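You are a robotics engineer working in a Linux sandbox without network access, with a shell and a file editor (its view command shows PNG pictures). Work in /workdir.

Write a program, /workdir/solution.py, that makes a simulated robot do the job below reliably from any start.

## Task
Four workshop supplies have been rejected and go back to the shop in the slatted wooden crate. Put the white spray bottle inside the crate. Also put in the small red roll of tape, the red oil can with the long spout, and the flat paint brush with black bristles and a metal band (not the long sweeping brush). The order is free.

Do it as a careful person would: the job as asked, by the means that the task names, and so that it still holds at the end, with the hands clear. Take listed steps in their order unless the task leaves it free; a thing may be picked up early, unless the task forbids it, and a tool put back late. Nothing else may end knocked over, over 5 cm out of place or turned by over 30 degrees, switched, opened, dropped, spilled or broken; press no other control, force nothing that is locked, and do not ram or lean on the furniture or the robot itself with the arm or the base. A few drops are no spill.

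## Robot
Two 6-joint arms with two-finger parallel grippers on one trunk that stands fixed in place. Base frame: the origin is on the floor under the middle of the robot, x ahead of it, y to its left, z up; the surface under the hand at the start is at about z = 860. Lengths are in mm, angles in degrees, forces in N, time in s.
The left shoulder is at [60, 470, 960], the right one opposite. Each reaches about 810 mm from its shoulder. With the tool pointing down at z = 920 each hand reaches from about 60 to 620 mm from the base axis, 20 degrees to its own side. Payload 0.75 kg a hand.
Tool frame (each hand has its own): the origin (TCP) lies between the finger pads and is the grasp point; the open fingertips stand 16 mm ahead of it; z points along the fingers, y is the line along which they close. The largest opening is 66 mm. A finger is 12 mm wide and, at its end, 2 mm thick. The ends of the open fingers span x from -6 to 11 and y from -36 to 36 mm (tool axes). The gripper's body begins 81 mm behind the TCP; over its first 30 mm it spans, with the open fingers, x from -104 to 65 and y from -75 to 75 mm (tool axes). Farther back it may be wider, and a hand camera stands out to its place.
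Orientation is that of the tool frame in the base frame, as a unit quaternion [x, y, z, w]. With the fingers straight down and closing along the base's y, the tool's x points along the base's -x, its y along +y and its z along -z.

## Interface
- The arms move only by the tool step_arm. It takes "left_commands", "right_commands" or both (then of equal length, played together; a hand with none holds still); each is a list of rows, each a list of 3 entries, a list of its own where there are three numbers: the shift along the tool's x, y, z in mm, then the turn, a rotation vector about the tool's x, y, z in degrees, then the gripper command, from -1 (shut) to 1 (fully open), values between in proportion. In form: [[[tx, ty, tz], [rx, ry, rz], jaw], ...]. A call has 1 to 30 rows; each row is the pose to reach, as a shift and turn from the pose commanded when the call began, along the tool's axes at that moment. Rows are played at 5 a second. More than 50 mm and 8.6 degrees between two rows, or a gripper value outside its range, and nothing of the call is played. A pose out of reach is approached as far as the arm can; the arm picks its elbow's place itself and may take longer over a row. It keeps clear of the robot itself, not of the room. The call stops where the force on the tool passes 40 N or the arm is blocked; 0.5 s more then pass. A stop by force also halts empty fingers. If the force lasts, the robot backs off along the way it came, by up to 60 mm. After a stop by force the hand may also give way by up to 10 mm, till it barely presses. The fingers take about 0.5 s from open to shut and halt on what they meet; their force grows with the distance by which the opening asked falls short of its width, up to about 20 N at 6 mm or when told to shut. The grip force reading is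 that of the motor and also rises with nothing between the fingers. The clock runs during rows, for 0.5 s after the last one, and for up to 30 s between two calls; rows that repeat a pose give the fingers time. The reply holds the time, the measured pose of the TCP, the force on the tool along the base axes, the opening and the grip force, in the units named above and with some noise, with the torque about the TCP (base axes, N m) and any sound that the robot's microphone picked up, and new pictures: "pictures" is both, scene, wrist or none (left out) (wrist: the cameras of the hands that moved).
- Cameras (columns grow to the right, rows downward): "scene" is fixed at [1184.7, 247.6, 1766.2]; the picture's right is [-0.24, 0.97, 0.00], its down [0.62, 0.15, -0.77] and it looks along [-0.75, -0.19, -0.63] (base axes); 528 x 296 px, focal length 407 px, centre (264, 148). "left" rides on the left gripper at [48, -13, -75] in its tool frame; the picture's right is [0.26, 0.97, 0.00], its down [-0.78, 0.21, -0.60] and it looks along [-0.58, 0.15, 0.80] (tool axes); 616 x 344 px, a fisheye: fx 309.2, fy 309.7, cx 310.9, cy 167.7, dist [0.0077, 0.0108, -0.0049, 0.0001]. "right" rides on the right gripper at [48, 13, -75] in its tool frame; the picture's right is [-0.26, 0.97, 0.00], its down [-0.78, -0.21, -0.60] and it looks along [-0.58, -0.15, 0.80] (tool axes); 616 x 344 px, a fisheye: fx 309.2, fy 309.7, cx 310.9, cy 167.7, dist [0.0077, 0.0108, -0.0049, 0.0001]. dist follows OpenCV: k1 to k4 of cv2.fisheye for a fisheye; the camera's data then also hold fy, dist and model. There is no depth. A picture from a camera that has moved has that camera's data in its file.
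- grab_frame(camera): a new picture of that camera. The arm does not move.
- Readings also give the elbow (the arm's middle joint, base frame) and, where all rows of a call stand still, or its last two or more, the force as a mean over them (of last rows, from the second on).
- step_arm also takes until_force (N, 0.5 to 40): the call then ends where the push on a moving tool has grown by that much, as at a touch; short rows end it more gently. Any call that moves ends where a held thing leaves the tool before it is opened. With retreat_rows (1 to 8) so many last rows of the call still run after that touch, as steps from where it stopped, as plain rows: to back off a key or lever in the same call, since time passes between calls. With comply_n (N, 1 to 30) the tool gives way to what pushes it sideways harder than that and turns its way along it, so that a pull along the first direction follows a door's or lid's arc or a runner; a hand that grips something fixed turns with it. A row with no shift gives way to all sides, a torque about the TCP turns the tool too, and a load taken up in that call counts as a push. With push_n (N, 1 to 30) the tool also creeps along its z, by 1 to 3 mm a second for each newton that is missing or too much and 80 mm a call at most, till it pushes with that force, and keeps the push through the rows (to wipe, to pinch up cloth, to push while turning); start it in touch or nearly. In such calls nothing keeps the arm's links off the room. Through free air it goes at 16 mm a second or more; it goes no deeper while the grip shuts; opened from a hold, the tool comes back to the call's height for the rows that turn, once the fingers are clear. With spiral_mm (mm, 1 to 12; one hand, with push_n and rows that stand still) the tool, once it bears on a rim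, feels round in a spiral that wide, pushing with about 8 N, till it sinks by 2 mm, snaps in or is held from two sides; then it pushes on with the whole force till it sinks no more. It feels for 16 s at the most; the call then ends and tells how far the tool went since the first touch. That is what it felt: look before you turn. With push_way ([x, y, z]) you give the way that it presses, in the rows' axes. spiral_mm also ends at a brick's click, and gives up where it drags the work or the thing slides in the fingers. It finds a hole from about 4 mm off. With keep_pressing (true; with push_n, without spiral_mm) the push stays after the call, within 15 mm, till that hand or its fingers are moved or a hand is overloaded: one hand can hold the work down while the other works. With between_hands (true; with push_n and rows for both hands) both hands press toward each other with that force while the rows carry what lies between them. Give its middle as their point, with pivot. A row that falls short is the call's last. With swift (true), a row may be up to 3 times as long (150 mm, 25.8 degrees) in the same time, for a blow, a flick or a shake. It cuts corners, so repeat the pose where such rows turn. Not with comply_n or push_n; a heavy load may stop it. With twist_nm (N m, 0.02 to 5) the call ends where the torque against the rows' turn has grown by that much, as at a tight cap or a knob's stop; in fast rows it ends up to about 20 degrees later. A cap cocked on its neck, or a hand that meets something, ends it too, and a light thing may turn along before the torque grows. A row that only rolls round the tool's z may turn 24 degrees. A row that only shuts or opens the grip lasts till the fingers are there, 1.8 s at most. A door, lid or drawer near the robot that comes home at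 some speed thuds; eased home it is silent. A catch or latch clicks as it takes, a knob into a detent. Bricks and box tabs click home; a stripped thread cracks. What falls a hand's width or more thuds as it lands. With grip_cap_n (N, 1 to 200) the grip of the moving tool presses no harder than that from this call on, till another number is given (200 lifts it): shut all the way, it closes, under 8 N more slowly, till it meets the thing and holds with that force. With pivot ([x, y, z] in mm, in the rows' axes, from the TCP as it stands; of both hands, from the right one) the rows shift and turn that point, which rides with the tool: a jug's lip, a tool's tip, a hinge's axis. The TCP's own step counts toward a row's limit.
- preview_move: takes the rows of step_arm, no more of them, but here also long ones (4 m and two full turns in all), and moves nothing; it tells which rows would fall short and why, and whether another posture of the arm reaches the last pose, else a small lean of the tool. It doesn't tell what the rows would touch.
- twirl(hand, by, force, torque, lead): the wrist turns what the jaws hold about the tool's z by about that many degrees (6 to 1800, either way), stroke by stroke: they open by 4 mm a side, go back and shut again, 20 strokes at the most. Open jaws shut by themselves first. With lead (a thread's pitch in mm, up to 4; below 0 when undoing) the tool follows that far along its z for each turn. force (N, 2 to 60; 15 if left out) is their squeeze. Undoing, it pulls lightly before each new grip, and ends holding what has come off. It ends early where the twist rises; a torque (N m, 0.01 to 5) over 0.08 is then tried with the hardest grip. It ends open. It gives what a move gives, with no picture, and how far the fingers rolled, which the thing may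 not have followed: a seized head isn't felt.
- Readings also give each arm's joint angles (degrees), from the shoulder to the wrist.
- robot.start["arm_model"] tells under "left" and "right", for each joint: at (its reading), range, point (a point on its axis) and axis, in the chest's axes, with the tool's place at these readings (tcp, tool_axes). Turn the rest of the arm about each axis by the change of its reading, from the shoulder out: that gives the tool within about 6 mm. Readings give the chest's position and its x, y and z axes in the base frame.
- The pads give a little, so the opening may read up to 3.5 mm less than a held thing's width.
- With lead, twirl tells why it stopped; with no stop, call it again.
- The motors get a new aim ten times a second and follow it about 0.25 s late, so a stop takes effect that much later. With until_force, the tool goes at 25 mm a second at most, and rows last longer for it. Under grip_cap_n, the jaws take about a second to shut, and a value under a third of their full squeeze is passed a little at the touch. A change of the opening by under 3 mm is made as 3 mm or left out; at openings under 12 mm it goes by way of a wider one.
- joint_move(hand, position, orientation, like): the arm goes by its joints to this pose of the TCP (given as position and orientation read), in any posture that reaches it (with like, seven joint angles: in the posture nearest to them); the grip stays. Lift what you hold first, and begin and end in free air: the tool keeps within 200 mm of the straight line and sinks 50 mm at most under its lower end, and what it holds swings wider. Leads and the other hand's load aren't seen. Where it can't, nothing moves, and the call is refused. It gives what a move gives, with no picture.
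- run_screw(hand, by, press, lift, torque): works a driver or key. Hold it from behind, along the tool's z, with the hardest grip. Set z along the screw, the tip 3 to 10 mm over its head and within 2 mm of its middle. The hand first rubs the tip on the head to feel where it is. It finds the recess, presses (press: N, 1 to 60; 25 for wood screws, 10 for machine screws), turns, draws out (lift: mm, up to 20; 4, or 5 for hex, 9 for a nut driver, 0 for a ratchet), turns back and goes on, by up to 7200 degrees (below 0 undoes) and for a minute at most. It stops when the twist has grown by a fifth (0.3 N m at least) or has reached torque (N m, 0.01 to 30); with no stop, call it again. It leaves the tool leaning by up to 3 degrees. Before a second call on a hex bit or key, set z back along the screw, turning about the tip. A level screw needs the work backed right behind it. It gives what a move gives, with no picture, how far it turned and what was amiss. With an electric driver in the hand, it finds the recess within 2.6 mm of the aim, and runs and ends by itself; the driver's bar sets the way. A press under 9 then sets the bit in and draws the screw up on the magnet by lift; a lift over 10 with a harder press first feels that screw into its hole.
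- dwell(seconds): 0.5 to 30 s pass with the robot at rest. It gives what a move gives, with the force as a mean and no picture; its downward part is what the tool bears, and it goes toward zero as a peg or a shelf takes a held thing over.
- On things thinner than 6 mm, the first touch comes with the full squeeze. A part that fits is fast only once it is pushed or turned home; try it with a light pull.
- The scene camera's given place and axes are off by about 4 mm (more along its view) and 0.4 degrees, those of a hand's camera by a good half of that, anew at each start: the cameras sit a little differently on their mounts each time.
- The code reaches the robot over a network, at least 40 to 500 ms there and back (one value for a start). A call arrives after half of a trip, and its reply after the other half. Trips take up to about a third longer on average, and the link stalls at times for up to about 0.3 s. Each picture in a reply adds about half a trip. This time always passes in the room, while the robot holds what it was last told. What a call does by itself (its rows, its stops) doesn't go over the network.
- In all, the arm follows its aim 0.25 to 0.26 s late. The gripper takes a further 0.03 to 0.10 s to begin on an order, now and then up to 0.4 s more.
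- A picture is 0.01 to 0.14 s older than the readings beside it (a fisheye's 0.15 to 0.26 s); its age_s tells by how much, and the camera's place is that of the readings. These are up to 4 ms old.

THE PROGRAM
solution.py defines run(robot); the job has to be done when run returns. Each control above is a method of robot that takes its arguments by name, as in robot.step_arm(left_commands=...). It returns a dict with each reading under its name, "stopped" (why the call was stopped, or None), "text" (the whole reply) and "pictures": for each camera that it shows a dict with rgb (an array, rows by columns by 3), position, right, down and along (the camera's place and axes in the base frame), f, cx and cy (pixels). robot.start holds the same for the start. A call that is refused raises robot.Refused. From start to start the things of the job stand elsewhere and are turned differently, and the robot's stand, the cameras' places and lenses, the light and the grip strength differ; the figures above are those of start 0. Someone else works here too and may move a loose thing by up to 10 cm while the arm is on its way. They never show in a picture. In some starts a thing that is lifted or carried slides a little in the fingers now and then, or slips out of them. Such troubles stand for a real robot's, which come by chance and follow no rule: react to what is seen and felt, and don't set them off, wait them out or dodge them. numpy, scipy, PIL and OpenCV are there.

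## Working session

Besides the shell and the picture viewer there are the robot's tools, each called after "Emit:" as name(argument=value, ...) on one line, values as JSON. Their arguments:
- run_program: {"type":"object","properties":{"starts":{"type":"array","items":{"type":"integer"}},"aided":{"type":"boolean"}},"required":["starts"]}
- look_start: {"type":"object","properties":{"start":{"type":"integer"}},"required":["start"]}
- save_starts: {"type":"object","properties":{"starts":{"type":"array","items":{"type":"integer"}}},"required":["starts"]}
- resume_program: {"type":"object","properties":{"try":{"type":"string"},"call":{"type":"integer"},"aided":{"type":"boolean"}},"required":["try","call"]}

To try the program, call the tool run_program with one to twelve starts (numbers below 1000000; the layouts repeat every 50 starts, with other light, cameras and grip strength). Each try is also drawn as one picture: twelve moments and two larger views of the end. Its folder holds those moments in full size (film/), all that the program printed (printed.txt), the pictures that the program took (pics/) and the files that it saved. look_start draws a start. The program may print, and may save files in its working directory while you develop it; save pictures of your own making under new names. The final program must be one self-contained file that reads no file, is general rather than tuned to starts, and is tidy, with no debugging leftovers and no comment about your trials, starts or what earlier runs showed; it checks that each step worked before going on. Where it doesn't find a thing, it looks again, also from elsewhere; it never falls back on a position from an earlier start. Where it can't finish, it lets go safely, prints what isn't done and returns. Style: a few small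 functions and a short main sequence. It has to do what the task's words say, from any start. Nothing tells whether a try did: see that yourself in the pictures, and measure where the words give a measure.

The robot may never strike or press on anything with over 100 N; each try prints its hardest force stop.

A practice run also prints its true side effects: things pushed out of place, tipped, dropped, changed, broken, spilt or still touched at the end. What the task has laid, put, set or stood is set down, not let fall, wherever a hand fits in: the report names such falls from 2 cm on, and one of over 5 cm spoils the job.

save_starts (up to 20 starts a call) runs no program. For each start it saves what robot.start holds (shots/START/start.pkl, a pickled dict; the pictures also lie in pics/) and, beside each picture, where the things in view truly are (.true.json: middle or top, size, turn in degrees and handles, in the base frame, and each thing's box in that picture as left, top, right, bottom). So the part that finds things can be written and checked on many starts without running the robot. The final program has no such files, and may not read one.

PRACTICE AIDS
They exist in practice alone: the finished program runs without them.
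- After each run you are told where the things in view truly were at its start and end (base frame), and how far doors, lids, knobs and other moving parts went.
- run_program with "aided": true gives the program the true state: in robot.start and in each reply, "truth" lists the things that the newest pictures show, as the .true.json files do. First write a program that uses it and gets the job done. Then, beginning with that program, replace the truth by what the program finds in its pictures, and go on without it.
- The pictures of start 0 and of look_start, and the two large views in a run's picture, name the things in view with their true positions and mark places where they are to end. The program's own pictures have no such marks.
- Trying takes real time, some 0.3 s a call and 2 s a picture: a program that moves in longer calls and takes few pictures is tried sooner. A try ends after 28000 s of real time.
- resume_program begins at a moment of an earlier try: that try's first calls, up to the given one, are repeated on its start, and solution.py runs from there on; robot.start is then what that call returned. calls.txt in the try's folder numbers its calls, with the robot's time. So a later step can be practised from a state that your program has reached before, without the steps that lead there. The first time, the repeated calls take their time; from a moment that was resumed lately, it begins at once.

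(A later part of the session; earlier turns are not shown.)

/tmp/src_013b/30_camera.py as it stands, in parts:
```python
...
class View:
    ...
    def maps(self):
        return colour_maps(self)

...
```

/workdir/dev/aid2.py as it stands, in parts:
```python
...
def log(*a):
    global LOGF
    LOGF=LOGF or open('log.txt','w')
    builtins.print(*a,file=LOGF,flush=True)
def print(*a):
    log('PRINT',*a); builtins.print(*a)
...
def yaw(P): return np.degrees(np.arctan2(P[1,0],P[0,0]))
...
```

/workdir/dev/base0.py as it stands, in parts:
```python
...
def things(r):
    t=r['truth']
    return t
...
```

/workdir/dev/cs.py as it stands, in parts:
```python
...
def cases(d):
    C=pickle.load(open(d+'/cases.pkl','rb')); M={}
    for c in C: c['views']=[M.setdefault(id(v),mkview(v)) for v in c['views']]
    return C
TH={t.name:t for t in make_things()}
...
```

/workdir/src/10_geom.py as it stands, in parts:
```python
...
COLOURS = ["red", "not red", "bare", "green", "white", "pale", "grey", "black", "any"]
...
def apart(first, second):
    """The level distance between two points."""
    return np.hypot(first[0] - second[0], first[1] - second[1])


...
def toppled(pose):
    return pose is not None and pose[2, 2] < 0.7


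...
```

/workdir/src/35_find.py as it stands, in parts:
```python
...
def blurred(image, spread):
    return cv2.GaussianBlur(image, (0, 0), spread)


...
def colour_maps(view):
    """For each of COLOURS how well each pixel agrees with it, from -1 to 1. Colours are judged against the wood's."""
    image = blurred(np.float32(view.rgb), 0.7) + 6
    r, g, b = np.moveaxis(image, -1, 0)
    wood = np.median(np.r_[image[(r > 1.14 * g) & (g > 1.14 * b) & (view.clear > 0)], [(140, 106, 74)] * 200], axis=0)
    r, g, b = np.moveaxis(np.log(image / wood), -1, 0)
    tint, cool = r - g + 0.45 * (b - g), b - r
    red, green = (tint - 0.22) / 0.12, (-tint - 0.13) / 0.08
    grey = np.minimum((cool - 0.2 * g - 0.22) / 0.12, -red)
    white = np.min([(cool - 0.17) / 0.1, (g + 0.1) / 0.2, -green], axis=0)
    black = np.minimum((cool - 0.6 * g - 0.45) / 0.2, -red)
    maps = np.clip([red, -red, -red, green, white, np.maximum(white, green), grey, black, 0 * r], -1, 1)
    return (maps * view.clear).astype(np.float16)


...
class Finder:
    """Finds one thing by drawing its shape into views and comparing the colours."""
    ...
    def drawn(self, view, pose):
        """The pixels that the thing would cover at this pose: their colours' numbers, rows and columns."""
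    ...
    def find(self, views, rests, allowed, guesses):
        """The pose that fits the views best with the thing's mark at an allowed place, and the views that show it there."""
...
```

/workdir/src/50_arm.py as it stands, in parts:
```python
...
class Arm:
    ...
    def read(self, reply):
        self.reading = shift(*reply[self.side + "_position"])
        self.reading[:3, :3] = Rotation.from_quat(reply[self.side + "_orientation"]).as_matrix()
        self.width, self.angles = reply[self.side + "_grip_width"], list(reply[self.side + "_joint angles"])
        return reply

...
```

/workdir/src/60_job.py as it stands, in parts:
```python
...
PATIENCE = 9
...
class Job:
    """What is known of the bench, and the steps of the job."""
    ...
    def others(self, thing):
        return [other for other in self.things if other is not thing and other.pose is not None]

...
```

```bash
cd /workdir && cat src/60_job.py; cat dev/mk.sh dev/aid2.py dev/drop.py dev/lg.sh dev/l5.py
```

```text
VIEWPOINTS = np.array([(0, -5, 68, 0, 117, 0), (37, -4, 68, 0, 116, 82), (6, -25, 72, 18, 104, 118),
                       (13, 24, 34, 0, 118, 105), (-52, 22, 24, 30, 116, 60), (-33, 22, 32, -10, 108, 30),
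                       (-60, 12, 44, 10, 105, -30), (-52, 22, 24, -30, 116, -60), (-35, 11, 34, 10, 106, -133),
                       (-20, -4, 51, -30, 114, -111), (-21, -29, 86, -21, 105, -37)], float)
MIRROR = {"left": 1, "right": (-1, 1, 1, -1, 1, -1)}
HOME = VIEWPOINTS[0]
PATIENCE = 9


def tour(arm, viewpoints):
    """Takes a picture from each of these postures, high above the bench, and comes home."""
    views, arm.opening = [], WIDEST
    for joints in viewpoints:
        arm.follow([arm.joints, joints], 30)
        views.append(arm.look())
    arm.follow([arm.joints, HOME], 30)
    return views


def check_held(arm, thing, grip):
    if not max(4, grip.width - 8) < arm.width < grip.width + 12:
        raise Mishap(f"the {thing.name} is not in the fingers")


class Job:
    """What is known of the bench, and the steps of the job."""

    def __init__(self, robot):
        self.robot, self.things = robot, make_things()
        self.arms = [Arm(robot, side) for side in SHOULDERS]
        self.crate, self.clutter, self.views, self.scene_seat = None, None, [], np.eye(4)
        self.random = np.random.default_rng(0)

    def waiting(self):
        return [thing for thing in self.things if not (thing.packed and thing.seen) and thing.tries < PATIENCE]

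    def others(self, thing):
        return [other for other in self.things if other is not thing and other.pose is not None]

    def space(self, arm, without=None):
        return Space(arm.base, self.crate, [self.clutter] + [other.body() for other in self.others(without)])

    def arm_for(self, thing):
        return self.arms[int(thing.pose[1, 3] < self.crate[1, 3])]

    def scene(self, skew=np.eye(4)):
        view = View(self.robot.grab_frame(camera="scene")["pictures"]["scene"])
        view.pose = skew @ self.scene_seat @ view.pose
        return view

    def go_home(self, arm):
        if self.crate is not None and np.abs(arm.joints - HOME).max() > 5:
            arm.follow(route(self.space(arm), arm.joints, HOME, arm.opening, RIM + 90))

    def survey(self):
        """Looks over the bench with both hands, from other places each time, and finds what is on it."""
        for thing in self.waiting():
            thing.tries += 2 * (not thing.seen and bool(self.views))
        for arm in self.arms:
            self.go_home(arm)
        viewpoints = VIEWPOINTS + self.random.uniform(-1, 1, VIEWPOINTS.shape) * (5, 0, 0, 5, 0, 15) * bool(self.views)
        tours = [tour(arm, viewpoints * MIRROR[arm.side]) for arm in self.arms]
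        self.views = sum(tours, [])
        self.align(tours)
        scene = self.scene()
        for thing in sorted(self.things, key=lambda thing: -len(thing.solid)):
            self.locate(thing, self.views, scene, np.inf)
        self.clutter = find_clutter(self.views, self.crate, [thing.body() for thing in self.others(None)])

    def align(self, tours):
        """Calibrates the arms, and moves their frames and the scene camera's so that all see the crate in one place."""
        crates = []
        for arm, views in zip(self.arms, tours):
            score, crate = find_crate(views, calibrate(arm, views))
            log("S", arm.side, round(score, 2), (arm.stand @ inv(arm.base) @ crate)[:3, 3], arm.offsets)  # DEV
            if score < 1.3:
                raise Mishap("the crate is not plainly in sight")
            crates.append(crate)
        middle = np.mean(crates, axis=0)
        self.crate = placed(np.r_[middle[:2, 3], heading(middle)])
        for arm, crate in zip(self.arms, crates):
            arm.base = self.crate @ inv(crate) @ arm.base
        for view in self.views:
            view.place()
        offset = placed(crate_offset(self.scene(), self.crate), 0)
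        self.scene_seat = self.crate @ inv(self.crate @ offset) @ self.scene_seat
        dev_crate(self)  # DEV

    def search(self, thing, views, rests, reach):
        """Looks for a thing within reach of its believed place, passing over patches that belong to the others."""
        marks = [other.pose @ other.middle for other in self.others(thing)]
        guesses = [] if thing.pose is None else [thing.pose]

        def allowed(spot):
            return (100 < spot[0] < 690 and abs(spot[1]) < 850 and all(apart(spot, mark) > 42 for mark in marks)
                    and all(apart(spot, guess @ thing.middle) < reach for guess in guesses))

        return Finder(thing, self.crate).find(views, rests, allowed, guesses)

    def locate(self, thing, views, scene, reach):
        """Takes the thing's place from the views, if at least two show it, and notes how far off the scene camera has it."""
        finder = Finder(thing, self.crate)
        pose, sightings = self.search(thing, views + [scene], thing.rests, reach)
        dev_found(self, "locate", thing, views + [scene], pose)  # DEV
        thing.seen = len(sightings) > 1 or thing.seen and thing.packed
        if len(sightings) > 1:
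            thing.pose, thing.packed = pose, depth_inside(self.crate, pose[:3, 3]) > 0
            seeming = finder.refine([scene], pose, 8)
            if finder.sightings([scene], seeming):
                thing.skew = shift(*np.clip((pose - seeming)[:3, 3], -20, 20))
                log("skew", thing.skew[:2, 3])  # DEV

    def watch(self, arm, thing):
        """Checks on the way to a thing that it is still there, and takes a flat thing's exact place."""
        finder, views = Finder(thing, self.crate), [arm.look(), self.scene(thing.skew)]
        pose, sightings = self.search(thing, views, thing.rests[:1], 150)
        dev_found(self, "watch", thing, views, pose)  # DEV
        fit, area = finder.agreement(views[0], thing.pose)
        if sightings and apart(pose[:3, 3], thing.pose[:3, 3]) > 12 and finder.fit(views, thing.pose) < 0.6 * finder.fit(views, pose):
            thing.pose = pose
            raise Mishap(f"the {thing.name} has been moved")
        if not sightings and area > 1500 and fit < 0:
            raise Mishap(f"the {thing.name} is gone from its place")
        if (toppled(thing.pose) or not thing.tall) and fit > max(0.3 * area, 800):
            thing.pose = finder.refine(views[:1], thing.pose, 6)

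    def watch_crate(self):
        offset = crate_offset(self.scene(), self.crate)
        log("C", offset, crate_offset.info.round(2).tolist())  # DEV
        if np.hypot(*offset[:2]) > 20:
            for thing in self.things:
                thing.seen = False
            raise Mishap("the crate has been moved")

    def plan(self, arm, thing):
        """Plans a carry into the crate that leaves room for the tall things, or first one that turns the thing on the bench."""
        kept, packed = [], [other.body() for other in self.others(thing) if other.packed]
        for other in self.others(thing):
            if other.tall and not other.packed:
                kept.append(moved(choose(other, Space(self.arm_for(other).base, self.crate, packed), kept).spot, other.solid))
        space = self.space(arm, thing)
        plans = [] if toppled(thing.pose) else [choose(thing, space, kept, thing.pose)]
        if not plans or plans[0].cost > 1.4 and thing.tries < PATIENCE - 3:
            ideal = choose(thing, space, kept)
            dev_plan("ideal", thing, ideal)  # DEV
            if not plans or ideal.cost < plans[0].cost - 0.5:
                plans.append(choose(thing, space, (), thing.pose, ideal.hold))
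        [dev_plan("plan", thing, plan) for plan in plans]  # DEV
        plan = min(plans, key=lambda plan: plan.cost)
        if plan.cost > 20:
            raise Mishap(f"there is no room to take the {thing.name} to the crate")
        return plan

    def take(self, arm, thing, plan):
        """Goes to the thing, looking twice on the way, and grips it. Gives the hold that it has got."""
        goal = to_joints(arm.base, thing.pose @ plan.hold @ shift(z=-STANDOFF))
        path = route(self.space(arm), arm.joints, goal, WIDEST, RIM + 90)
        halt = np.searchsorted(np.cumsum(travel(arm.base, path)), travel(arm.base, path).sum() - 110)
        for part in (path[:halt + 1], path[halt:]):
            if len(part) > 1:
                arm.follow(part)
                self.watch(arm, thing)
        arm.opening = plan.grip.opening
        try:
            arm.slide(thing.pose @ plan.hold @ shift(z=-15))
            arm.slide(thing.pose @ plan.hold)
        except Stopped:
            self.clutter = np.r_[self.clutter, moved(arm.pose, np.array([(0, side * arm.opening / 2, 22) for side in (1, -1)]))]
            raise
        log("M at", arm.miss)  # DEV
        arm.grip(0)
        check_held(arm, thing, plan.grip)
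        arm.load = float(thing.tall)
        return inv(thing.pose) @ arm.pose

    def bring(self, arm, thing, plan, hold):
        """Lifts the held thing, carries it over and lowers it onto its spot. Where the way is blocked, it puts it back."""
        start, goal = arm.joints, to_joints(arm.base, plan.release @ hold)
        path = route(self.space(arm, thing), raised(arm.base, arm.pose, 40), raised(arm.base, plan.release @ hold, 25),
                     plan.grip.width, RIM + plan.grip.point[2] + 45, thing, hold)
        top = path[1:-1, 2].argmin() + 1
        try:
            for leg, pace in (([start, path[0]], 12), (path[:top + 1], 25), (path[top:], 25), ([path[-1], goal], 12)):
                arm.follow(leg, pace)
                log("M leg", arm.miss, arm.joints[1:3])  # DEV
                check_held(arm, thing, plan.grip)
        except Stopped:
            check_held(arm, thing, plan.grip)
            arm.follow([*path[::-1], start], 15, 12)
            raise
        thing.pose, thing.packed = plan.spot, depth_inside(self.crate, plan.spot[:3, 3]) > 0

    def stand_up(self, arm, thing, plan, hold):
        """Raises a toppled thing until it stands on its spot, and backs out from under its top."""
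        arm.follow(to_joints(arm.base, np.array(list(rising(thing, plan.spot, 16))) @ hold), 15)
        check_held(arm, thing, plan.grip)
        arm.slide(plan.spot @ hold)
        thing.pose, arm.load = plan.spot, 0.0
        arm.grip(min(plan.grip.opening + 10, WIDEST))
        arm.slide(arm.pose @ shift(z=-STANDOFF - 15))

    def withdraw(self, arm, thing, grip):
        """Lets go, backs out and looks where the thing is now, from the postures that show its place best."""
        arm.load = 0.0
        arm.grip(max(arm.opening, min(grip.width + 20, WIDEST)))
        arm.follow([arm.joints, raised(arm.base, arm.pose, 45)], 12)
        arm.grip(WIDEST)
        views = [arm.look()]
        self.go_home(arm)
        known = [view for view in self.views if view.arm is arm]
        best = sorted(known, key=lambda view: Finder(thing, self.crate).agreement(view, thing.pose)[1])[-3:]
        views += tour(arm, [view.joints + arm.offsets for view in known if view in best])
        self.locate(thing, views, self.scene(), 150)
        thing.seen &= thing.packed or not toppled(thing.pose)

    def carry(self, thing):
        thing.tries, thing.seen = thing.tries + 1, False
        arm = self.arm_for(thing)
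        plan = self.plan(arm, thing)
        try:
            hold = self.take(arm, thing, plan)
            self.watch_crate()
            (self.stand_up if toppled(thing.pose) else self.bring)(arm, thing, plan, hold)
        finally:
            self.withdraw(arm, thing, plan.grip)


def run(robot):
    job = Job(robot)
    while job.waiting():
        try:
            if all(thing.seen for thing in job.waiting()):
                job.carry(job.waiting()[0])
            else:
                job.survey()
        except (Mishap, robot.Refused) as trouble:
            print("Setback:", trouble)
    for arm in job.arms:
        with suppress(Mishap, robot.Refused):
            job.go_home(arm)
    for thing in job.things:
        state = "in the crate" if thing.seen else "set down in the crate, but could not be seen there"
        print(f"The {thing.name} is {state if thing.packed else 'NOT in the crate'}.")
#!/bin/bash
# mk.sh        -> logging build;  mk.sh final -> clean build
cd /workdir
if [ "$1" = final ]; then cat src/[1-6]*.py | grep -v '# DEV$' > solution.py; else cat src/[1-6]*.py dev/aid2.py "$@" > solution.py; fi
python -m pyflakes solution.py 2>/dev/null | head; python -c "import ast;ast.parse(open('/workdir/solution.py').read())"


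import pickle, time, builtins
np.set_printoptions(precision=1, suppress=True, linewidth=220)
NAMES={'roll of tape':('insulating tape',0),'paint brush':('paint brush',0),'oil can':('oil can',28),'spray bottle':('spray bottle',3.5)}
LOGF=None
def log(*a):
    global LOGF
    LOGF=LOGF or open('log.txt','w')
    builtins.print(*a,file=LOGF,flush=True)
def print(*a):
    log('PRINT',*a); builtins.print(*a)
class Spy:
    def __init__(s,robot):
        s.r=robot; s.start=robot.start; s.Refused=robot.Refused; s.T={}; s.L=[]; s.note(robot.start); s.t=0
        if len(s.start.get('pictures') or {})<3:
            s.start=dict(robot.dwell(seconds=.5)); s.start['pictures']={c:robot.grab_frame(camera=c)['pictures'][c] for c in ('left','right')}
    def note(s,r):
        for t in r.get('truth') or []:
            o=s.T.get(t['name'])
            if t['name'] in [v[0] for v in NAMES.values()]+['wooden crate'] and (not o or np.abs(np.subtract(t['centre'],o['centre'])).max()>2):
                log('T',t['name'],t['centre'],t['yaw'],t.get('tilt'),t['foot_top_z'])
            s.T[t['name']]=t
    def __getattr__(s,name):
        def call(**kw):
            r=getattr(s.r,name)(**kw); s.L.append((name,kw,r))
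            side=kw.get('hand') or ('left' if 'left_commands' in kw else 'right')
            if name=='dwell': pass
            elif side+'_position' in r:
                log('   #%d'%len(s.L),name,side,len(kw.get(side+'_commands',[])),'t',r['time'],'p',np.array(r[side+'_position']),'f',np.array(r[side+'_force']),'w',r[side+'_grip_width'],r[side+'_finger_force'],r['stopped'] or '',[l for l in r['text'].split('\n') if 'sound' in l or 'heard' in l] or '')
            else: log('   #%d'%len(s.L),name,kw)
            s.note(r)
            return r
        return call
    def save(s): pickle.dump((s.start,s.L),open('log.pkl','wb'))
def true_pose(T,name):
    k,dx=NAMES[name]; t=T[k]; return shift(*t['centre'][:2],t['foot_top_z'][0])@turn('z',t['yaw'])@shift(dx)
def true_crate(T):
    t=T['wooden crate']; return shift(*t['centre'][:2],860)@turn('z',(t['yaw']+90)%180-90)
def yaw(P): return np.degrees(np.arctan2(P[1,0],P[0,0]))
def wrap(a): return (a+180)%360-180
def dev_crate(job):
    log('CRATE',job.crate[:2,3],'%.1f'%yaw(job.crate),'scene',(job.scene_seat@job.crate-job.crate)[:2,3],crate_offset.info.round(2).tolist(),'cpu %.0f'%time.process_time())
def dev_found(job,tag,thing,views,pose):
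    if pose is None: return log('F',tag,thing.name,None)
    T=job.robot.T; e=''
    if NAMES[thing.name][0] in T and 'wooden crate' in T:
        G=job.crate@inv(true_crate(T))@true_pose(T,thing.name); e='err %s %.0f'%((pose-G)[:2,3],wrap(yaw(pose)-yaw(G)))
    F=Finder(thing,job.crate); A=[F.agreement(v,pose) for v in views]
    log('F',tag,thing.name,pose[:3,3],'%.0f'%yaw(pose),'LYING z%s x%s'%((100*pose[:3,2]).round(),(100*pose[:3,0]).round()) if toppled(pose) else e,'' if thing.pose is None else 'd %s'%(pose-thing.pose)[:2,3],'seen',len(F.sightings(views,pose)),'' if thing.pose is None or tag!='watch' else 'rel %.2f'%(F.fit(views,thing.pose)/(F.fit(views,pose)+1e-9)),
        ' '.join('%.2f/%d'%(f/a,a/100) if a>200 else '-' for f,a in (A if len(A)<5 else sorted(A,key=lambda x:-x[0])[:6])))
def dev_plan(tag,t,p):
    x,(g,s,r,f)=p.info
    log('P',tag,t.name,[*t.grips,*t.side_grips].index(p.grip),'cost %.2f'%p.cost,'gaps',g.round(),'strain %.0f'%s,x,'spot',p.spot[:2,3],'%.0f'%yaw(p.spot))
real_run=run
def run(robot):
    robot=Spy(robot)
    try: real_run(robot)
    except Exception as e:
        import traceback; log(traceback.format_exc()); print('crash',e)
    finally: log('cpu %.0f'%time.process_time()); robot.save()


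real_bring=Job.bring; real_init=Job.__init__
def bring(self,arm,thing,plan,hold):
    if not thing.tall or hasattr(thing,'dropped'): return real_bring(self,arm,thing,plan,hold)
    thing.dropped=1; rg=np.random.default_rng(int(thing.pose[0,3]*100)); sp=self.space(arm,thing); up=arm.pose
    for _ in range(3000):
        a=rg.uniform(0,360); F=shift(*thing.pose[:3,3])@shift(*rg.normal(size=2)*40); R=shift(*-thing.pose[:3,3])@thing.pose
        tip=lambda d:F@turn('z',a)@turn('y',d)@turn('z',-a)@R
        P=shift(z=45)@tip(48 if "bottle" in thing.name else 65); L=moved(shift(z=35)@tip(90)@shift(z=30),thing.points)
        Q=to_joints(arm.base,between(shift(z=45)@up,P@hold,8))
        if strain(Q).sum()<1 and sp.gaps(Q,66).min()>10 and sp.distance(L).min()>15 and sp.distance(moved(P,thing.points)).min()>15 and depth_inside(self.crate,L).max()<0 and L[:,0].min()>240: break
    else: return real_bring(self,arm,thing,plan,hold)
    arm.slide(shift(z=45)@up); arm.slide(P@hold); log('DROP',a); arm.grip(66); self.robot.dwell(seconds=1); raise Mishap('test drop')
def init(self,robot):
    real_init(self,robot)
    for t in self.things[:2]: t.tries=PATIENCE
Job.bring=bring; Job.__init__=init
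#!/bin/bash
# lg.sh RUN [pattern to start from]
grep -v '^M \|^skew\|^gaps\|^C \|^S \|^CRATE\|^P ideal' /workdir/runs/$1/log.txt | awk '!/^   #/ || /stopped|sound/' | sed -e 's/; the commanded.*//' -e 's/(the readings.*//' -e 's/  */ /g' -e 's/\.0\b//g' -e 's/spray bottle/B/; s/oil can/C/; s/paint brush/P/; s/roll of tape/R/; s/insulating tape/R/' | cut -c1-190
from cs import *
for d in sys.argv[1:]:
  for c in cases(d):
    if c['name'] not in ('oil can','spray bottle') or c['tag']!='locate' or c['tilt'].get(c['name'],0)<60: continue
    t=TH[c['name']]; F=Finder(t,c['crate']); t0=time.time()
    marks=[P@TH[n].middle for n,P in c['true'].items() if n!=t.name]
    al=lambda s:100<s[0]<690 and abs(s[1])<850 and all(apart(s,m)>42 for m in marks)
    P,S=F.find(c['views'],t.rests,al,[])
    print(d[-11:],c['call'],len(c['views']),c['name'][-3:],'true',c['true'][t.name][:2,3].round(),round(yaw(c['true'][t.name])),'found',(P@(0,0,135 if 'tle' in t.name else 93,1))[:2].round(),round(yaw(P)),(100*P[:3,2]).round(),'x_z %.1f'%P[2,0],'fit %.0f/%d'%(F.fit(c['views'],P)/100,len(S)),'%.0fs'%(time.time()-t0),flush=True)
```

```bash
cd /workdir && cat dev/cs.py dev/l6.py dev/replay.py; ls runs; ls runs/*/cases.pkl; df -h /workdir | tail -1
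```

```text
from vis0 import *
def mkview(d):
    v=View.__new__(View); v.__dict__.update(d); v.arm=None if d['cam']=='scene' else True; return v
def cases(d):
    C=pickle.load(open(d+'/cases.pkl','rb')); M={}
    for c in C: c['views']=[M.setdefault(id(v),mkview(v)) for v in c['views']]
    return C
TH={t.name:t for t in make_things()}
def crop(F,v,P,size=200,line=True):
    c,r,k=F.drawn(v,P)
    if len(r)<20: return None
    h=max(np.ptp(r),np.ptp(k))/2+8; m=np.array([k.min()+k.max(),r.min()+r.max()])/2; s=size/2/h
    A=np.array([[s,0,size/2-s*m[0]],[0,s,size/2-s*m[1]]]); im=cv2.warpAffine(v.rgb,A,(size,size),flags=cv2.INTER_CUBIC)
    L=np.zeros(v.rgb.shape[:2],np.uint8); L[r,k]=c+1; L=cv2.warpAffine(L,A,(size,size),flags=cv2.INTER_NEAREST)
    if line: im[cv2.morphologyEx(L,cv2.MORPH_GRADIENT,np.ones((2,2)))>0]=(0,255,255)
    f,a=F.agreement(v,P); cv2.putText(im,'%.2f/%d'%(f/max(a,1),a/100),(2,12),0,.45,(255,255,0),1); return im
from cs import *
ims=[]
for d,call in (('014_start3',316),('015_start10',383)):
  for c in cases('../runs/'+d):
    if c['name']=='spray bottle' and c['call']==call:
        t=TH[c['name']]; F=Finder(t,c['crate'])
        marks=[P@TH[n].middle for n,P in c['true'].items() if n!=t.name]
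        al=lambda s:100<s[0]<690 and abs(s[1])<850 and all(apart(s,m)>42 for m in marks)
        P,S=F.find(c['views'],t.rests,al,[])
        V=sorted(c['views'],key=lambda v:-F.agreement(v,P)[0])[:5]
        ims+=[crop(F,v,P,240) for v in V]
        import copy
        for v in V:
            w=copy.copy(v); w.rgb=np.uint8(np.dstack([v.maps[COLOURS.index(k)] for k in ('red','green','white')]).astype(float).clip(0,1)*255); ims.append(crop(F,w,P,240,False))
sheet([i if i is not None else np.zeros((240,240,3),np.uint8) for i in ims],5,'l1')
"""replay.py RUN... : replays the logged calls through the run's own program and saves every finder case"""
import sys,os,pickle,copy,numpy as np
for d in sys.argv[1:]:
    d=os.path.abspath(d)
    if os.path.exists(d+'/cases.pkl'): continue
    src=[f for f in (d+'/solution.py',d+'/sol.py') if os.path.exists(f)][0]
    G={}; exec(compile(open(src).read(),src,'exec'),G); start,L=pickle.load(open(d+'/log.pkl','rb'))
    class Fake:
        Refused=type('Refused',(Exception,),{}); i=0
        def __getattr__(s,name):
            def call(**kw):
                n,k,r=L[s.i]; assert n==name,(s.i,n,name); s.i+=1; return r
            return call
    f=Fake(); f.start=start; cases=[]; V={}
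    def pack(v):
        return V.setdefault((id(v),v.pose.tobytes()),dict(rgb=v.rgb,pose=v.pose.copy(),focal=v.focal,centre=v.centre,angles=v.angles,radii=v.radii,clear=v.clear,cam=v.arm.side if v.arm else 'scene',_v=v))
    def found(job,tag,thing,views,pose):
        T=job.robot.T; tr={n:job.crate@G['inv'](G['true_crate'](T))@G['true_pose'](T,n) for n,(k,_) in G['NAMES'].items() if k in T}
        cases.append(dict(tag=tag,name=thing.name,views=[pack(v) for v in views],believed=thing.pose,found=pose,true=tr,tilt={n:T[k].get('tilt',0) for n,(k,_) in G['NAMES'].items() if k in T},crate=job.crate,call=f.i))
    G['dev_found']=found; G['log']=lambda *a:None; G['print']=lambda *a:None
    try: G['real_run'](G['Spy'](f))
    except Exception as e: print(d,'replay ended',repr(e))
    for v in V.values(): v.pop('_v')
    pickle.dump(cases,open(d+'/cases.pkl','wb')); print(d,len(cases))
003_start0
004_start0
004_start1
004_start12
005_start0
006_start1
006_start13
006_start19
006_start2
006_start5
006_start8
007_start10
007_start11
007_start17
007_start3
007_start4
007_start6
007_start7
007_start9
009_start17
009_start3
009_start6
009_start9
010_start11
010_start25
011_start0
011_start12
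011_start14
011_start17
011_start27
011_start34
012_start12
013_start0
013_start12
013_start22
013_start26
013_start34
013_start5
014_start1
014_start2
014_start3
014_start6
015_start10
015_start7
015_start8
015_start9
runs/010_start11/cases.pkl
runs/010_start25/cases.pkl
runs/013_start0/cases.pkl
runs/013_start12/cases.pkl
runs/013_start22/cases.pkl
runs/013_start26/cases.pkl
runs/013_start34/cases.pkl
runs/013_start5/cases.pkl
runs/014_start1/cases.pkl
runs/014_start2/cases.pkl
runs/014_start3/cases.pkl
runs/014_start6/cases.pkl
runs/015_start10/cases.pkl
runs/015_start7/cases.pkl
runs/015_start8/cases.pkl
runs/015_start9/cases.pkl
/dev/vda        252G  6.9G   75G   9% /
```

```bash
cd /workdir/dev && cat vis0.py | head -30; cat > g1.py <<'E'
from cs import *
import glob
gi=COLOURS.index('green')
for d in sorted(glob.glob('../runs/01[0345]*/cases.pkl')):
    d=d[:-10]; C=cases(d); t=TH['spray bottle']
    c=[c for c in C if c['name']=='spray bottle' and len(c['views'])>10][0]
    F=Finder(t,c['crate']); out=[]
    for cam in ('left','right','scene'):
        G=[];O=[]
        for v in c['views']:
            if v.cam!=cam: continue
            im=blurred(np.float32(v.rgb),.7)+6; q=np.log(im[...,1]/im[...,0])
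            k,r,u=F.drawn(v,c['found']); m=np.zeros(q.shape,np.uint8); m[r,u]=1; m=cv2.dilate(m,np.ones((9,9)))
            g=v.maps[gi]>0
            G.append(q[r,u][(k==gi)&g[r,u]]); O.append(q[g&(m==0)])
        G=np.concatenate(G); O=np.concatenate(O)
        out.append('%s %d %s | %d %s'%(cam[0],len(G),np.percentile(G,[2,10,50]).round(2).tolist() if len(G) else '',len(O),np.percentile(O,[50,90]).round(2).tolist() if len(O) else ''))
    print(d[-11:],'  '.join(out))
E
OMP_NUM_THREADS=1 python g1.py
```

```text
import sys,time,glob,re; sys.path.insert(0,'/workdir/dev')
import lib0; from lib0 import load,sheet
for f in sorted(glob.glob('/workdir/src/[1-5]*.py')): exec(compile(open(f).read(),f,'exec'))
exec(open('/workdir/dev/aid.py').read())
Arm.anchor=lambda s: None
class Run:
    """views of an aided run, tagged by the log"""
    def __init__(s,d):
        s.n=int(d.split('start')[-1]); s.start=load(s.n); s.L=pickle.load(open(d+'/log.pkl','rb')); s.d=d
        s.arms={k:Arm(s,k) for k in SHOULDERS}; s.V=[]; T=dict(lib0.truth(s.n)); s.T0=None
        lines=open(d+'/log.txt').read().split('\n'); cur=None; name=None
        for l in lines:
            m=re.match(r'   #(\d+) grab_frame',l)
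            if l.startswith('P '): name=[k for k in NAMES if k in l][0]
            if m:
                _,kw,r=s.L[int(m[1])-1]; cam=kw['camera']; T=dict(T); T.update({t['name']:t for t in r.get('truth',[])})
                cur=View(r['pictures'][cam],s.arms.get(cam)); cur.T=T; cur.cam=cam; cur.name=name; cur.all=r.get('truth',[])
            elif cur and l.startswith('M '): cur.tag=l.split()[1]; s.V.append(cur); cur=None
    def tour(s,side):
        V=[v for v in s.V if v.tag=='tour' and v.cam==side]
        return [V[i] for i in (0,1,2,3,7,6,15,14,13,12,18)] if len(V)>20 else V
    def cal(s):
        import os
        f=s.d+'/cal2.pkl'
        if not os.path.exists(f):
            for k,a in s.arms.items():
                X=calibrate(a,s.tour(k)); sc,C=find_crate(s.tour(k),X); a.base=true_crate(s.tour(k)[0].T)@inv(C)@a.stand
            pickle.dump({k:(a.offsets,a.seat,a.base) for k,a in s.arms.items()},open(f,'wb'))
        for k,v in pickle.load(open(f,'rb')).items(): s.arms[k].offsets,s.arms[k].seat,s.arms[k].base=v
        for v in s.V:Traceback (most recent call last):
  File "/workdir/dev/g1.py", line 16, in <module>
    G=np.concatenate(G); O=np.concatenate(O)
ValueError: need at least one array to concatenate
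```

```bash
cd /workdir/dev && sed -i 's/G=\[\];O=\[\]/G=[np.zeros(0)];O=[np.zeros(0)]/' g1.py && OMP_NUM_THREADS=1 python g1.py
```

```text
010_start11 l 982 [-0.05, 0.02, 0.38] | 77977 [-0.03, 0.03]  r 5577 [-0.09, 0.05, 0.45] | 164274 [-0.06, -0.02]  s 0  | 0 
010_start25 l 98 [-0.1, -0.03, 0.34] | 66245 [-0.11, 0.05]  r 5879 [-0.04, 0.07, 0.46] | 174385 [-0.04, -0.0]  s 0  | 0 
/013_start0 l 508 [-0.08, -0.0, 0.28] | 47574 [-0.03, 0.14]  r 5222 [-0.07, 0.04, 0.32] | 126185 [-0.03, -0.0]  s 133 [-0.09, -0.01, 0.34] | 115 [0.03, 0.05]
013_start12 l 1253 [-0.14, -0.07, 0.23] | 78400 [-0.11, -0.07]  r 4116 [-0.12, -0.01, 0.37] | 142186 [-0.04, 0.0]  s 96 [-0.1, -0.02, 0.24] | 84 [-0.01, 0.02]
013_start22 l 605 [0.01, 0.1, 0.38] | 44077 [0.05, 0.18]  r 5606 [-0.12, -0.02, 0.3] | 152530 [-0.02, 0.0]  s 245 [-0.01, 0.06, 0.34] | 5067 [0.08, 0.14]
013_start26 l 234 [-0.01, 0.05, 0.32] | 28433 [-0.03, 0.22]  r 3461 [-0.09, 0.0, 0.36] | 187417 [-0.08, -0.02]  s 101 [-0.03, 0.02, 0.31] | 4090 [0.02, 0.06]
013_start34 l 120 [-0.06, -0.03, 0.17] | 85895 [-0.02, 0.12]  r 5159 [-0.06, 0.05, 0.37] | 134540 [-0.02, -0.0]  s 194 [0.06, 0.1, 0.49] | 2421 [0.14, 0.19]
/013_start5 l 715 [-0.06, 0.01, 0.25] | 37965 [-0.05, -0.01]  r 4689 [-0.08, -0.01, 0.39] | 131558 [-0.04, -0.0]  s 259 [0.01, 0.16, 0.49] | 2545 [0.01, 0.05]
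/014_start1 l 419 [-0.06, 0.0, 0.38] | 41846 [-0.03, 0.17]  r 5342 [-0.08, 0.04, 0.46] | 114332 [-0.04, -0.01]  s 173 [-0.1, -0.02, 0.25] | 196 [0.01, 0.05]
/014_start2 l 200 [-0.06, -0.0, 0.23] | 33964 [-0.03, 0.18]  r 6791 [-0.03, 0.08, 0.48] | 120973 [-0.01, 0.02]  s 33 [-0.01, 0.02, 0.2] | 993 [0.07, 0.09]
/014_start3 l 1098 [-0.1, -0.04, 0.3] | 74962 [-0.06, -0.01]  r 2827 [-0.1, -0.01, 0.34] | 116313 [-0.04, 0.0]  s 73 [-0.04, 0.01, 0.22] | 6411 [0.03, 0.06]
/014_start6 l 473 [-0.1, -0.06, 0.22] | 57887 [-0.07, 0.07]  r 4392 [-0.09, -0.0, 0.38] | 140751 [-0.06, -0.01]  s 138 [0.01, 0.06, 0.37] | 6740 [0.07, 0.18]
015_start10 l 690 [-0.08, -0.02, 0.29] | 53585 [-0.04, 0.01]  r 4465 [-0.12, -0.02, 0.39] | 132294 [-0.05, -0.01]  s 193 [-0.07, 0.04, 0.38] | 726 [-0.0, 0.02]
/015_start7 l 244 [-0.12, -0.09, 0.23] | 88735 [-0.1, 0.0]  r 3227 [-0.04, 0.06, 0.45] | 120135 [0.0, 0.04]  s 223 [0.04, 0.12, 0.44] | 4064 [0.05, 0.08]
/015_start8 l 405 [-0.08, -0.02, 0.23] | 100289 [-0.03, 0.01]  r 3974 [-0.06, 0.01, 0.36] | 149753 [-0.05, -0.0]  s 135 [-0.14, -0.09, 0.16] | 508 [0.01, 0.03]
/015_start9 l 398 [-0.02, 0.04, 0.28] | 33035 [0.01, 0.19]  r 4082 [-0.11, -0.01, 0.34] | 138984 [-0.07, -0.0]  s 149 [-0.18, -0.11, 0.2] | 275 [-0.03, -0.01]
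```

```bash
cd /workdir && python - <<'E'
import re
p='src/35_find.py'; s=open(p).read()
s=s.replace("""    red, green = (tint - 0.22) / 0.12, (-tint - 0.13) / 0.08
""","""    red, green = (tint - 0.22) / 0.12, np.minimum(-tint - 0.13, np.log(image[..., 1] / image[..., 0]) - 0.04) / 0.08
""")
open(p,'w').write(s)
p='src/60_job.py'; s=open(p).read()
s=s.replace("""for other in self.others(thing)]
        guesses""","""for other in self.others(thing) if other.mark == thing.mark]
        guesses""")
open(p,'w').write(s)
E
cd dev && cat > reg.py <<'E'
from cs import *
for d in sys.argv[1:]:
  out=[]
  for c in cases(d):
    if c['name'] not in c['true']: continue
    t=TH[c['name']]; F=Finder(t,c['crate']); t0=time.time(); ly=c['tilt'].get(c['name'],0)>60
    marks=[P@TH[n].middle for n,P in c['true'].items() if n!=t.name and TH[n].mark==t.mark]
    g=[] if c['believed'] is None else [c['believed']]; reach=np.inf if len(c['views'])>10 else 150
    al=lambda s:100<s[0]<690 and abs(s[1])<850 and all(apart(s,m)>42 for m in marks) and all(apart(s,q@t.middle)<reach for q in g)
    P,S=F.find(c['views'],t.rests if c['tag']=='locate' else t.rests[:1],al,g); G=c['true'][t.name]
    if P is None: out.append('%s%d None'%(t.name[-3:],len(c['views']))); continue
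    if ly or toppled(P):
        e=(P@(0,0,135 if 'tle' in t.name else 93,1)-G[:,3])[:2]
        out.append('%s%d %s/%s(%d,%d)%d/%d'%(t.name[-3:],len(c['views']),'L' if ly else 'U','L' if toppled(P) else 'U',*e,(yaw(P)-yaw(G)+180)%360-180,len(S)))
    else:
        e=np.hypot(*(P-G)[:2,3]); a=(yaw(P)-yaw(G)+180)%360-180 if not t.round else 0
        out.append('%s%d %d,%d/%d%s'%(t.name[-3:],len(c['views']),e,a,len(S),' !!' if e>9 or abs(a)>9 or not S else ''))
  print(d[-11:],' | '.join(out),flush=True)
E
(OMP_NUM_THREADS=1 timeout 560 python reg.py ../runs/013_start{0,12,22,26,34,5} > /tmp/r1.txt 2>&1 &  OMP_NUM_THREADS=1 timeout 560 python reg.py ../runs/015* ../runs/014_start3 > /tmp/r2.txt 2>&1; wait); cat /tmp/r1.txt /tmp/r2.txt
```

```text
/013_start0 tle23 4,-3/8 | can23 0,0/9 | ush23 3,0/9 | ape23 0,0/9 | ush2 3,0/2 | ush2 2,0/2 | ush5 1,0/4 | ape2 0,0/2 | ape2 0,0/2 | ape5 1,0/3 | can2 1,0/1 | can2 6,-2/2 | can5 2,0/3 | tle2 4,-3/1 | tle2 3,-4/2 | tle5 7,0/3
013_start12 tle23 5,0/10 | can23 1,0/9 | ush23 5,0/9 | ape23 3,0/7 | ush2 5,0/2 | ush2 4,0/2 | ush5 1,0/4 | ape2 2,0/2 | ape2 2,0/2 | ape5 1,0/2 | can2 4,-1/2 | can2 7,0/2 | can5 0,0/5 | can2 4,-9/1 !! | can2 3,-3/2 | can5 3,1/3 | tle2 8,-1/1 | tle2 8,-2/1 | tle5 L/L(23,-14)174/0 | tle23 L/L(4,-3)0/9 | can23 1,1/9 | ush23 3,0/6 | ape23 1,0/3 | tle23 L/L(3,-4)0/10 | can23 1,2/8 | ush23 1,0/6 | ape23 1,0/3 | tle23 L/L(3,-3)0/9 | can23 1,0/8 | ush23 0,0/4 | ape23 2,0/2 | tle23 L/L(3,-3)0/8 | can23 1,1/8 | ush23 1,0/5 | ape23 2,0/3
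013_start22 tle23 3,2/10 | can23 4,0/10 | ush23 4,0/12 | ape23 0,0/8 | ush2 3,0/2 | ush2 2,0/2 | ush5 3,0/5 | ush2 1,0/2 | ush2 1,0/2 | ush5 3,0/5 | ush2 2,0/2 | ush2 1,0/2 | ush5 3,0/5 | ush2 1,0/2 | ush2 2,0/2 | ush5 3,0/5 | ush2 2,0/2 | ush2 2,0/2 | ush5 3,0/5 | ush2 2,0/2 | ush2 2,0/2 | ush5 3,0/5 | ush2 2,0/2 | ush2 2,0/2 | ush5 3,0/5 | ush2 1,0/2 | ush2 2,0/2 | ush5 3,0/5 | ush2 1,0/2 | ush2 1,0/2 | ush5 3,0/5 | ape2 1,0/1 | ape2 1,0/2 | ape5 1,0/4 | can2 3,0/1 | can2 1,0/1 | can5 L/U(281,65)17/0 | tle23 3,1/9 | can23 L/L(-12,32)-3/11 | ush23 3,0/10 | ape23 0,0/5 | can2 L/U(71,42)-74/1 | can2 L/U(84,46)104/1 | can5 L/L(-11,30)-1/4 | can2 L/U(43,7)154/1 | can2 L/U(85,39)68/1 | can5 L/L(-11,29)-1/4 | can2 L/U(80,52)82/1 | can5 L/L(-11,31)-2/4 | can2 L/U(82,50)90/1 | can5 L/L(-11,30)-1/4 | can2 L/U(83,51)91/1 | can5 L/L(-11,32)-2/4 | can2 L/U(79,51)83/1 | can5 L/L(-10,29)-1/4 | tle2 2,-3/1 | tle2 4,0/1 | tle5 4,0/4 | tle2 4,-1/1 | tle2 4,-2/1 | tle5 8,-3/1 | tle23 2,-2/4 | can23 L/L(-11,33)-4/8 | ush23 3,0/10 | ape23 0,0/5
013_start26 tle23 3,-1/10 | can23 2,0/11 | ush23 3,0/12 | ape23 0,0/7 | ush2 2,-1/2 | ush2 1,-1/2 | ush5 0,-1/2 | ape2 1,0/2 | ape2 0,0/2 | ape5 2,0/4 | can2 1,0/2 | can2 0,-1/2 | can5 1,0/5 | can2 4,0/1 | can2 5,-2/2 | can5 5,-3/3 | tle2 0,0/1 | tle2 2,0/2 | tle5 0,0/4
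013_start34 tle23 3,-3/6 | can23 1,0/8 | ush23 3,0/11 | ape23 1,0/9 | ush2 2,0/2 | ush2 1,0/2 | ush5 2,1/4 | ape2 1,0/2 | ape2 0,0/2 | ape5 1,0/5 | ape2 1,0/2 | ape2 1,0/2 | ape5 0,0/3 | can2 31,127/0 !! | can2 3,0/1 | can5 1,0/4 | can2 1,0/1 | can2 2,0/1 | can5 0,0/2 | tle2 1,0/1 | tle2 1,0/2 | tle5 7,0/4
/013_start5 tle23 0,-1/12 | can23 1,0/8 | ush23 2,0/8 | ape23 1,0/7 | ush2 1,0/2 | ush2 1,0/2 | ush5 2,0/5 | ape2 0,0/1 | ape2 1,0/2 | ape5 0,0/2 | can2 1,0/1 | can2 5,0/2 | can5 5,1/3 | tle2 5,-1/1 | tle2 4,1/1 | tle5 3,0/3 | tle23 8,1/4 | can23 0,0/8 | ush23 2,0/4 | ape23 1,0/2
015_start10 tle23 3,2/9 | can23 0,0/9 | ush23 3,0/11 | ape23 3,0/8 | can2 1,-2/1 | can2 2,0/2 | can5 2,0/5 | can2 2,1/1 | can2 6,-1/2 | can5 7,-1/4 | tle2 4,1/1 | tle2 5,2/1 | tle5 L/U(-54,166)-137/1 | tle23 L/L(0,-6)0/6 | can23 2,0/7 | ush23 3,0/9 | ape23 3,0/5 | tle23 L/L(1,-8)-1/9 | can23 2,0/7 | ush23 4,0/11 | ape23 4,0/6 | tle2 L/L(0,-8)0/2 | tle2 L/L(1,-7)0/2 | tle5 L/L(2,-27)160/1 | tle2 L/L(0,-36)5/1 | tle2 L/L(3,-30)5/0 | tle5 L/L(11,-23)13/2 | tle2 L/L(25,-14)-4/0 | tle5 L/L(5,-5)0/4
/015_start7 tle23 1,0/7 | can23 0,1/10 | ush23 4,0/9 | ape23 1,0/7 | can2 2,0/1 | can2 2,0/2 | can5 1,1/5 | can2 4,1/1 | can2 1,0/2 | can5 3,-1/4 | tle2 1,5/1 | tle2 1,3/1 | tle5 L/L(-21,-27)6/0 | tle23 L/L(0,-2)-1/7 | can23 2,0/7 | ush23 3,0/10 | ape23 1,0/7 | tle2 L/L(0,-3)0/2 | tle2 L/L(1,-4)0/2 | tle5 L/L(0,-3)-1/5 | tle2 L/L(0,-3)-1/1 | tle2 L/L(0,-4)-1/1 | tle5 3,1/5 | tle2 1,0/1 | tle2 1,1/1 | tle5 0,0/4
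/015_start8 tle23 2,0/8 | can23 1,-1/9 | ush23 4,0/8 | ape23 1,0/5 | can2 1,0/1 | can2 1,0/2 | can5 2,2/5 | can2 3,0/1 | can2 0,0/2 | can5 4,0/2 | tle2 5,-3/1 | tle2 1,0/0 !! | tle5 L/L(-15,152)-106/0 | tle2 L/L(-28,140)-100/0 | tle2 L/L(-161,183)-45/0 | tle5 L/L(14,-28)174/0 | tle2 L/L(12,-14)167/0 | tle2 L/L(-11,-18)156/0 | tle5 L/L(0,-26)165/2 | tle2 L/L(11,-24)172/0 | tle2 L/L(0,-7)163/0 | tle5 L/L(-7,-24)167/2 | tle2 L/L(2,-27)170/0 | tle2 L/L(-6,-26)165/0 | tle5 L/L(-10,-25)168/2 | tle23 L/L(1,-4)-1/8 | can23 0,0/4 | ush23 4,0/9 | ape23 1,0/6 | tle2 L/L(0,-3)-1/2 | tle2 L/L(1,-4)0/2 | tle5 L/L(2,-1)0/4
/015_start9 tle23 0,-1/8 | can23 1,0/10 | ush23 4,0/11 | ape23 0,0/8 | can2 1,0/1 | can2 2,0/2 | can5 L/L(-2,0)1/4 | can2 L/L(-2,0)1/2 | can2 L/L(-2,1)0/2 | can5 2,0/5 | can2 2,0/1 | can2 5,0/2 | can5 3,0/4 | tle2 2,3/1 | tle2 1,0/1 | tle5 L/L(5,-4)173/0 | tle2 L/L(9,-12)171/0 | tle2 L/U(-57,72)-97/1 | tle5 L/L(10,-23)174/0
/014_start3 tle23 2,0/9 | can23 1,0/9 | ush23 3,0/7 | ape23 1,0/7 | can2 4,0/1 | can2 5,0/1 | can5 2,0/4 | can2 6,-1/1 | can2 14,-5/1 !! | can5 2,0/4 | tle2 1,0/1 | tle2 2,-2/2 | tle5 L/U(-246,129)-45/0 | tle23 L/U(-390,917)-163/1 | can23 1,0/7 | ush23 2,0/7 | ape23 2,0/7 | tle23 L/U(-351,864)-155/0 | can23 1,0/8 | ush23 4,0/10 | ape23 1,0/8 | tle23 L/U(-370,1058)-140/0 | can23 1,0/7 | ush23 2,0/8 | ape23 1,0/8
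```

```bash
cd /workdir && cat > dev/skip.py <<'E'


real_init=Job.__init__
def init(self,robot):
    real_init(self,robot)
    for t in self.things[:2]: t.tries=PATIENCE
Job.__init__=init
E
dev/mk.sh dev/skip.py; sed -n '172,178p' runs/015_start7/calls.txt | cut -c1-150; sed -n '173,179p' runs/015_start8/calls.txt | cut -c1-150
```

```text
172 325.4 s dwell
173 325.6 s grab_frame
174 327.9 s step_arm
175 328.1 s grab_frame
176 334.2 s step_arm
177 335.5 s dwell
178 335.7 s grab_frame
173 309.8 s dwell
174 309.9 s grab_frame
175 313.1 s step_arm
176 313.2 s grab_frame
177 324.0 s step_arm
178 325.3 s dwell
179 325.4 s grab_frame
```

Emit:
resume_program(try="015_start8", call=176, aided=true)

```text
start 8: the program ran to its end; ended at 599 s after 152 calls; force stops 0; side effects: bolt was pushed out of place; picture: runs/016_start8/film.png
truly, at the start (base frame, mm): spray bottle middle [401.0, -350.0, 995.0], turned 177.0 degrees; wooden crate middle [394.0, -89.0, 965.0], turned 2.0 degrees; insulating tape middle [383.0, -607.0, 869.0], turned 73.0 degrees; oil can middle [427.0, 220.0, 953.0], turned -150.0 degrees; paint brush middle [254.0, 253.0, 868.0], turned 106.0 degrees; spray bottle trigger middle [438.0, -352.0, 1085.0], turned to -0.0 degrees (shut 0.0, open 20.0); hex bolt middle [482.0, -488.0, 888.0], turned -163.0 degrees; hex bolt middle [502.0, -423.0, 866.0], turned -109.0 degrees; hex bolt middle [503.0, -371.0, 866.0], turned 83.0 degrees; pine test block middle [535.0, 550.0, 879.0], turned -177.0 degrees; hex nut middle [538.0, -482.0, 864.0], turned 180.0 degrees; hex nut middle [551.0, -394.0, 864.0], turned -134.0 degrees; hex nut middle [568.0, -419.0, 864.0], turned -157.0 degrees; safety goggles middle [320.0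, 790.0, 897.0], turned -80.0 degrees; 9/16 inch spanner middle [565.0, 345.0, 864.0], turned -172.0 degrees; flat washer middle [586.0, -472.0, 861.0], turned -169.0 degrees
truly, at the end (base frame, mm): spray bottle middle [416.0, -90.0, 1007.0], turned 45.0 degrees; wooden crate middle [395.0, -86.0, 965.0], turned 2.0 degrees; insulating tape middle [383.0, -607.0, 869.0], turned 73.0 degrees; oil can middle [259.0, -103.0, 965.0], turned 66.0 degrees; paint brush middle [254.0, 253.0, 868.0], turned 106.0 degrees; hex bolt middle [482.0, -488.0, 888.0], turned -163.0 degrees; spray bottle trigger middle [390.0, -116.0, 1097.0], turned to -0.0 degrees (shut 0.0, open 20.0); hex bolt middle [502.0, -364.0, 866.0], turned -111.0 degrees; pine test block middle [535.0, 550.0, 879.0], turned -177.0 degrees; hex bolt middle [508.0, -353.0, 866.0], turned -115.0 degrees; hex nut middle [538.0, -482.0, 864.0], turned 180.0 degrees; hex nut middle [551.0, -394.0, 864.0], turned -134.0 degrees; hex nut middle [568.0, -419.0, 864.0], turned -157.0 degrees; safety goggles middle [320.0, 790.0, 897.0], turned -80.0 degrees; flat washer middle [586.0, -472.0, 861.0], turned -169.0 degrees; 9/16 inch spanner middle [565.0, 345.0, 864.0], turned -172.0 degrees
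truly, parts that move: spray bottle trigger turns from 0 (shut) to 20 (open) degrees: -0 at the start, -0 to -0 on the way, -0 at the end; hanger wheel turns from 0 (shut) to 360 (open) degrees: 0 at the start, 0 to 0 on the way, 0 at the end
The paint brush is NOT in the crate.
The roll of tape is NOT in the crate.
The oil can is in the crate.
The spray bottle is in the crate.
```

```bash
cd /workdir && dev/lg.sh 016_start8 | cut -c1-140; for r in 015_start7:175 015_start9:106 015_start9:210 015_start10:176 013_start12:244 013_start22:399; do sed -n "${r#*:}p" runs/${r%:*}/calls.txt; done
```

```text
T B [326, -557, 887] 161 91 [855, 920]
T wooden crate [394, -89, 965] 2 0 [860, 1070]
T R [383, -607, 869] 73 0 [860, 879]
T C [258, -105, 965] 65 0 [872, 1058]
T P [254, 253, 868] 106 0 [860, 877]
F locate B [ 366.7 -432.5 889. ] 159 LYING z[-35. -94. 0.] x[-94. 35. 0.] seen 7 0.65/114 0.59/124 0.62/113 0.63/106 0.58/111 0.41/69
F locate C [267.3 -78.2 872. ] 64 err [0.4 1.2] -0 seen 5 0.86/60 0.73/68 0.77/46 0.88/37 0.26/48 0.76/16
F locate P [251.4 248.6 860. ] 106 err [-1.3 -4.7] 0 seen 8 0.96/68 0.88/73 0.98/65 0.96/66 0.91/62 0.96/45
F locate R [ 379.1 -607.1 860. ] 50 err [1.6 0.2] -23 seen 5 0.89/33 0.91/32 0.89/32 0.67/32 0.64/32 0.17/34
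P plan B 2 cost 0.31 gaps [70. 90. 15. 48. 86. 84. 54. 87. 90. 93. 37. inf] strain 0 [ 1.1 -89.8 0. -0. 0. -0.2 0. 0. ] spot [ 366.3 -430.8]
F watch B [ 367.2 -434.8 889. ] 159 LYING z[-36. -93. 0.] x[-93. 36. 0.] d [ 0.4 -2.3] seen 1 rel 0.93 0.65/53 0.22/102
F watch B [ 368.7 -436.4 889. ] 158 LYING z[-37. -93. 0.] x[-93. 37. 0.] d [ 1.5 -1.7] seen 1 rel 0.98 0.71/58 0.19/104
T B [429, -537, 948] -150 61 [855, 1042]
T B [443, -441, 991] -96 28 [855, 1126]
T B [457, -373, 1004] -143 61 [883, 1124]
T B [496, -381, 1030] 122 99 [965, 1095]
T wooden crate [395, -86, 965] 2 0 [860, 1070]
T B [501, -425, 1034] 78 97 [957, 1112]
T B [479, -441, 1002] -54 50 [871, 1133]
T B [444, -406, 996] -78 18 [857, 1135]
T B [373, -415, 1001] -45 9 [860, 1141]
T B [375, -415, 997] -45 8 [857, 1137]
T B [387, -394, 996] -46 2 [860, 1131]
T B [384, -398, 995] -46 0 [860, 1130]
F locate B [ 384.9 -399.3 860. ] -43 err [4. 4.5] 4 d [18.6 31.4] seen 4 0.62/97 0.65/86 0.60/92 0.63/78 0.37/126
P plan B 0 cost 0.01 gaps [65. 96. 76. 65. 95. inf] strain 0 [ 0.4 59.9 0. 0.1 0. 0.3 0. 0. ] spot [413.4 -88.2] 47
F watch B [ 382.1 -400.6 860. ] -42 err [1.2 3.2] 4 d [-2.9 -1.3] seen 1 rel 0.85 - 0.58/129
F watch B [ 390. -410.6 860. ] 53 err [ 9.1 -6.7] 99 d [ 5.1 -11.2] seen 1 rel 1.71 0.12/62 0.48/66
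T B [385, -394, 1029] -44 1 [894, 1165]
T B [333, -276, 1290] 20 1 [1154, 1426]
T B [295, -232, 1298] 38 2 [1161, 1435]
T B [417, -91, 1025] 45 0 [890, 1160]
T B [416, -91, 1007] 45 0 [872, 1142]
F locate B [417.7 -87.1 872. ] 45 err [3.2 3.9] 0 d [4.3 1.2] seen 4 0.76/72 0.77/70 0.66/72 0.58/60 0.74/10
PRINT The P is NOT in the crate.
PRINT The R is NOT in the crate.
PRINT The C is in the crate.
PRINT The B is in the crate.
cpu 67
175 328.1 s grab_frame
106 215.6 s grab_frame
210 429.9 s grab_frame
176 337.2 s grab_frame
244 509.8 s grab_frame
399 682.1 s grab_frame
```

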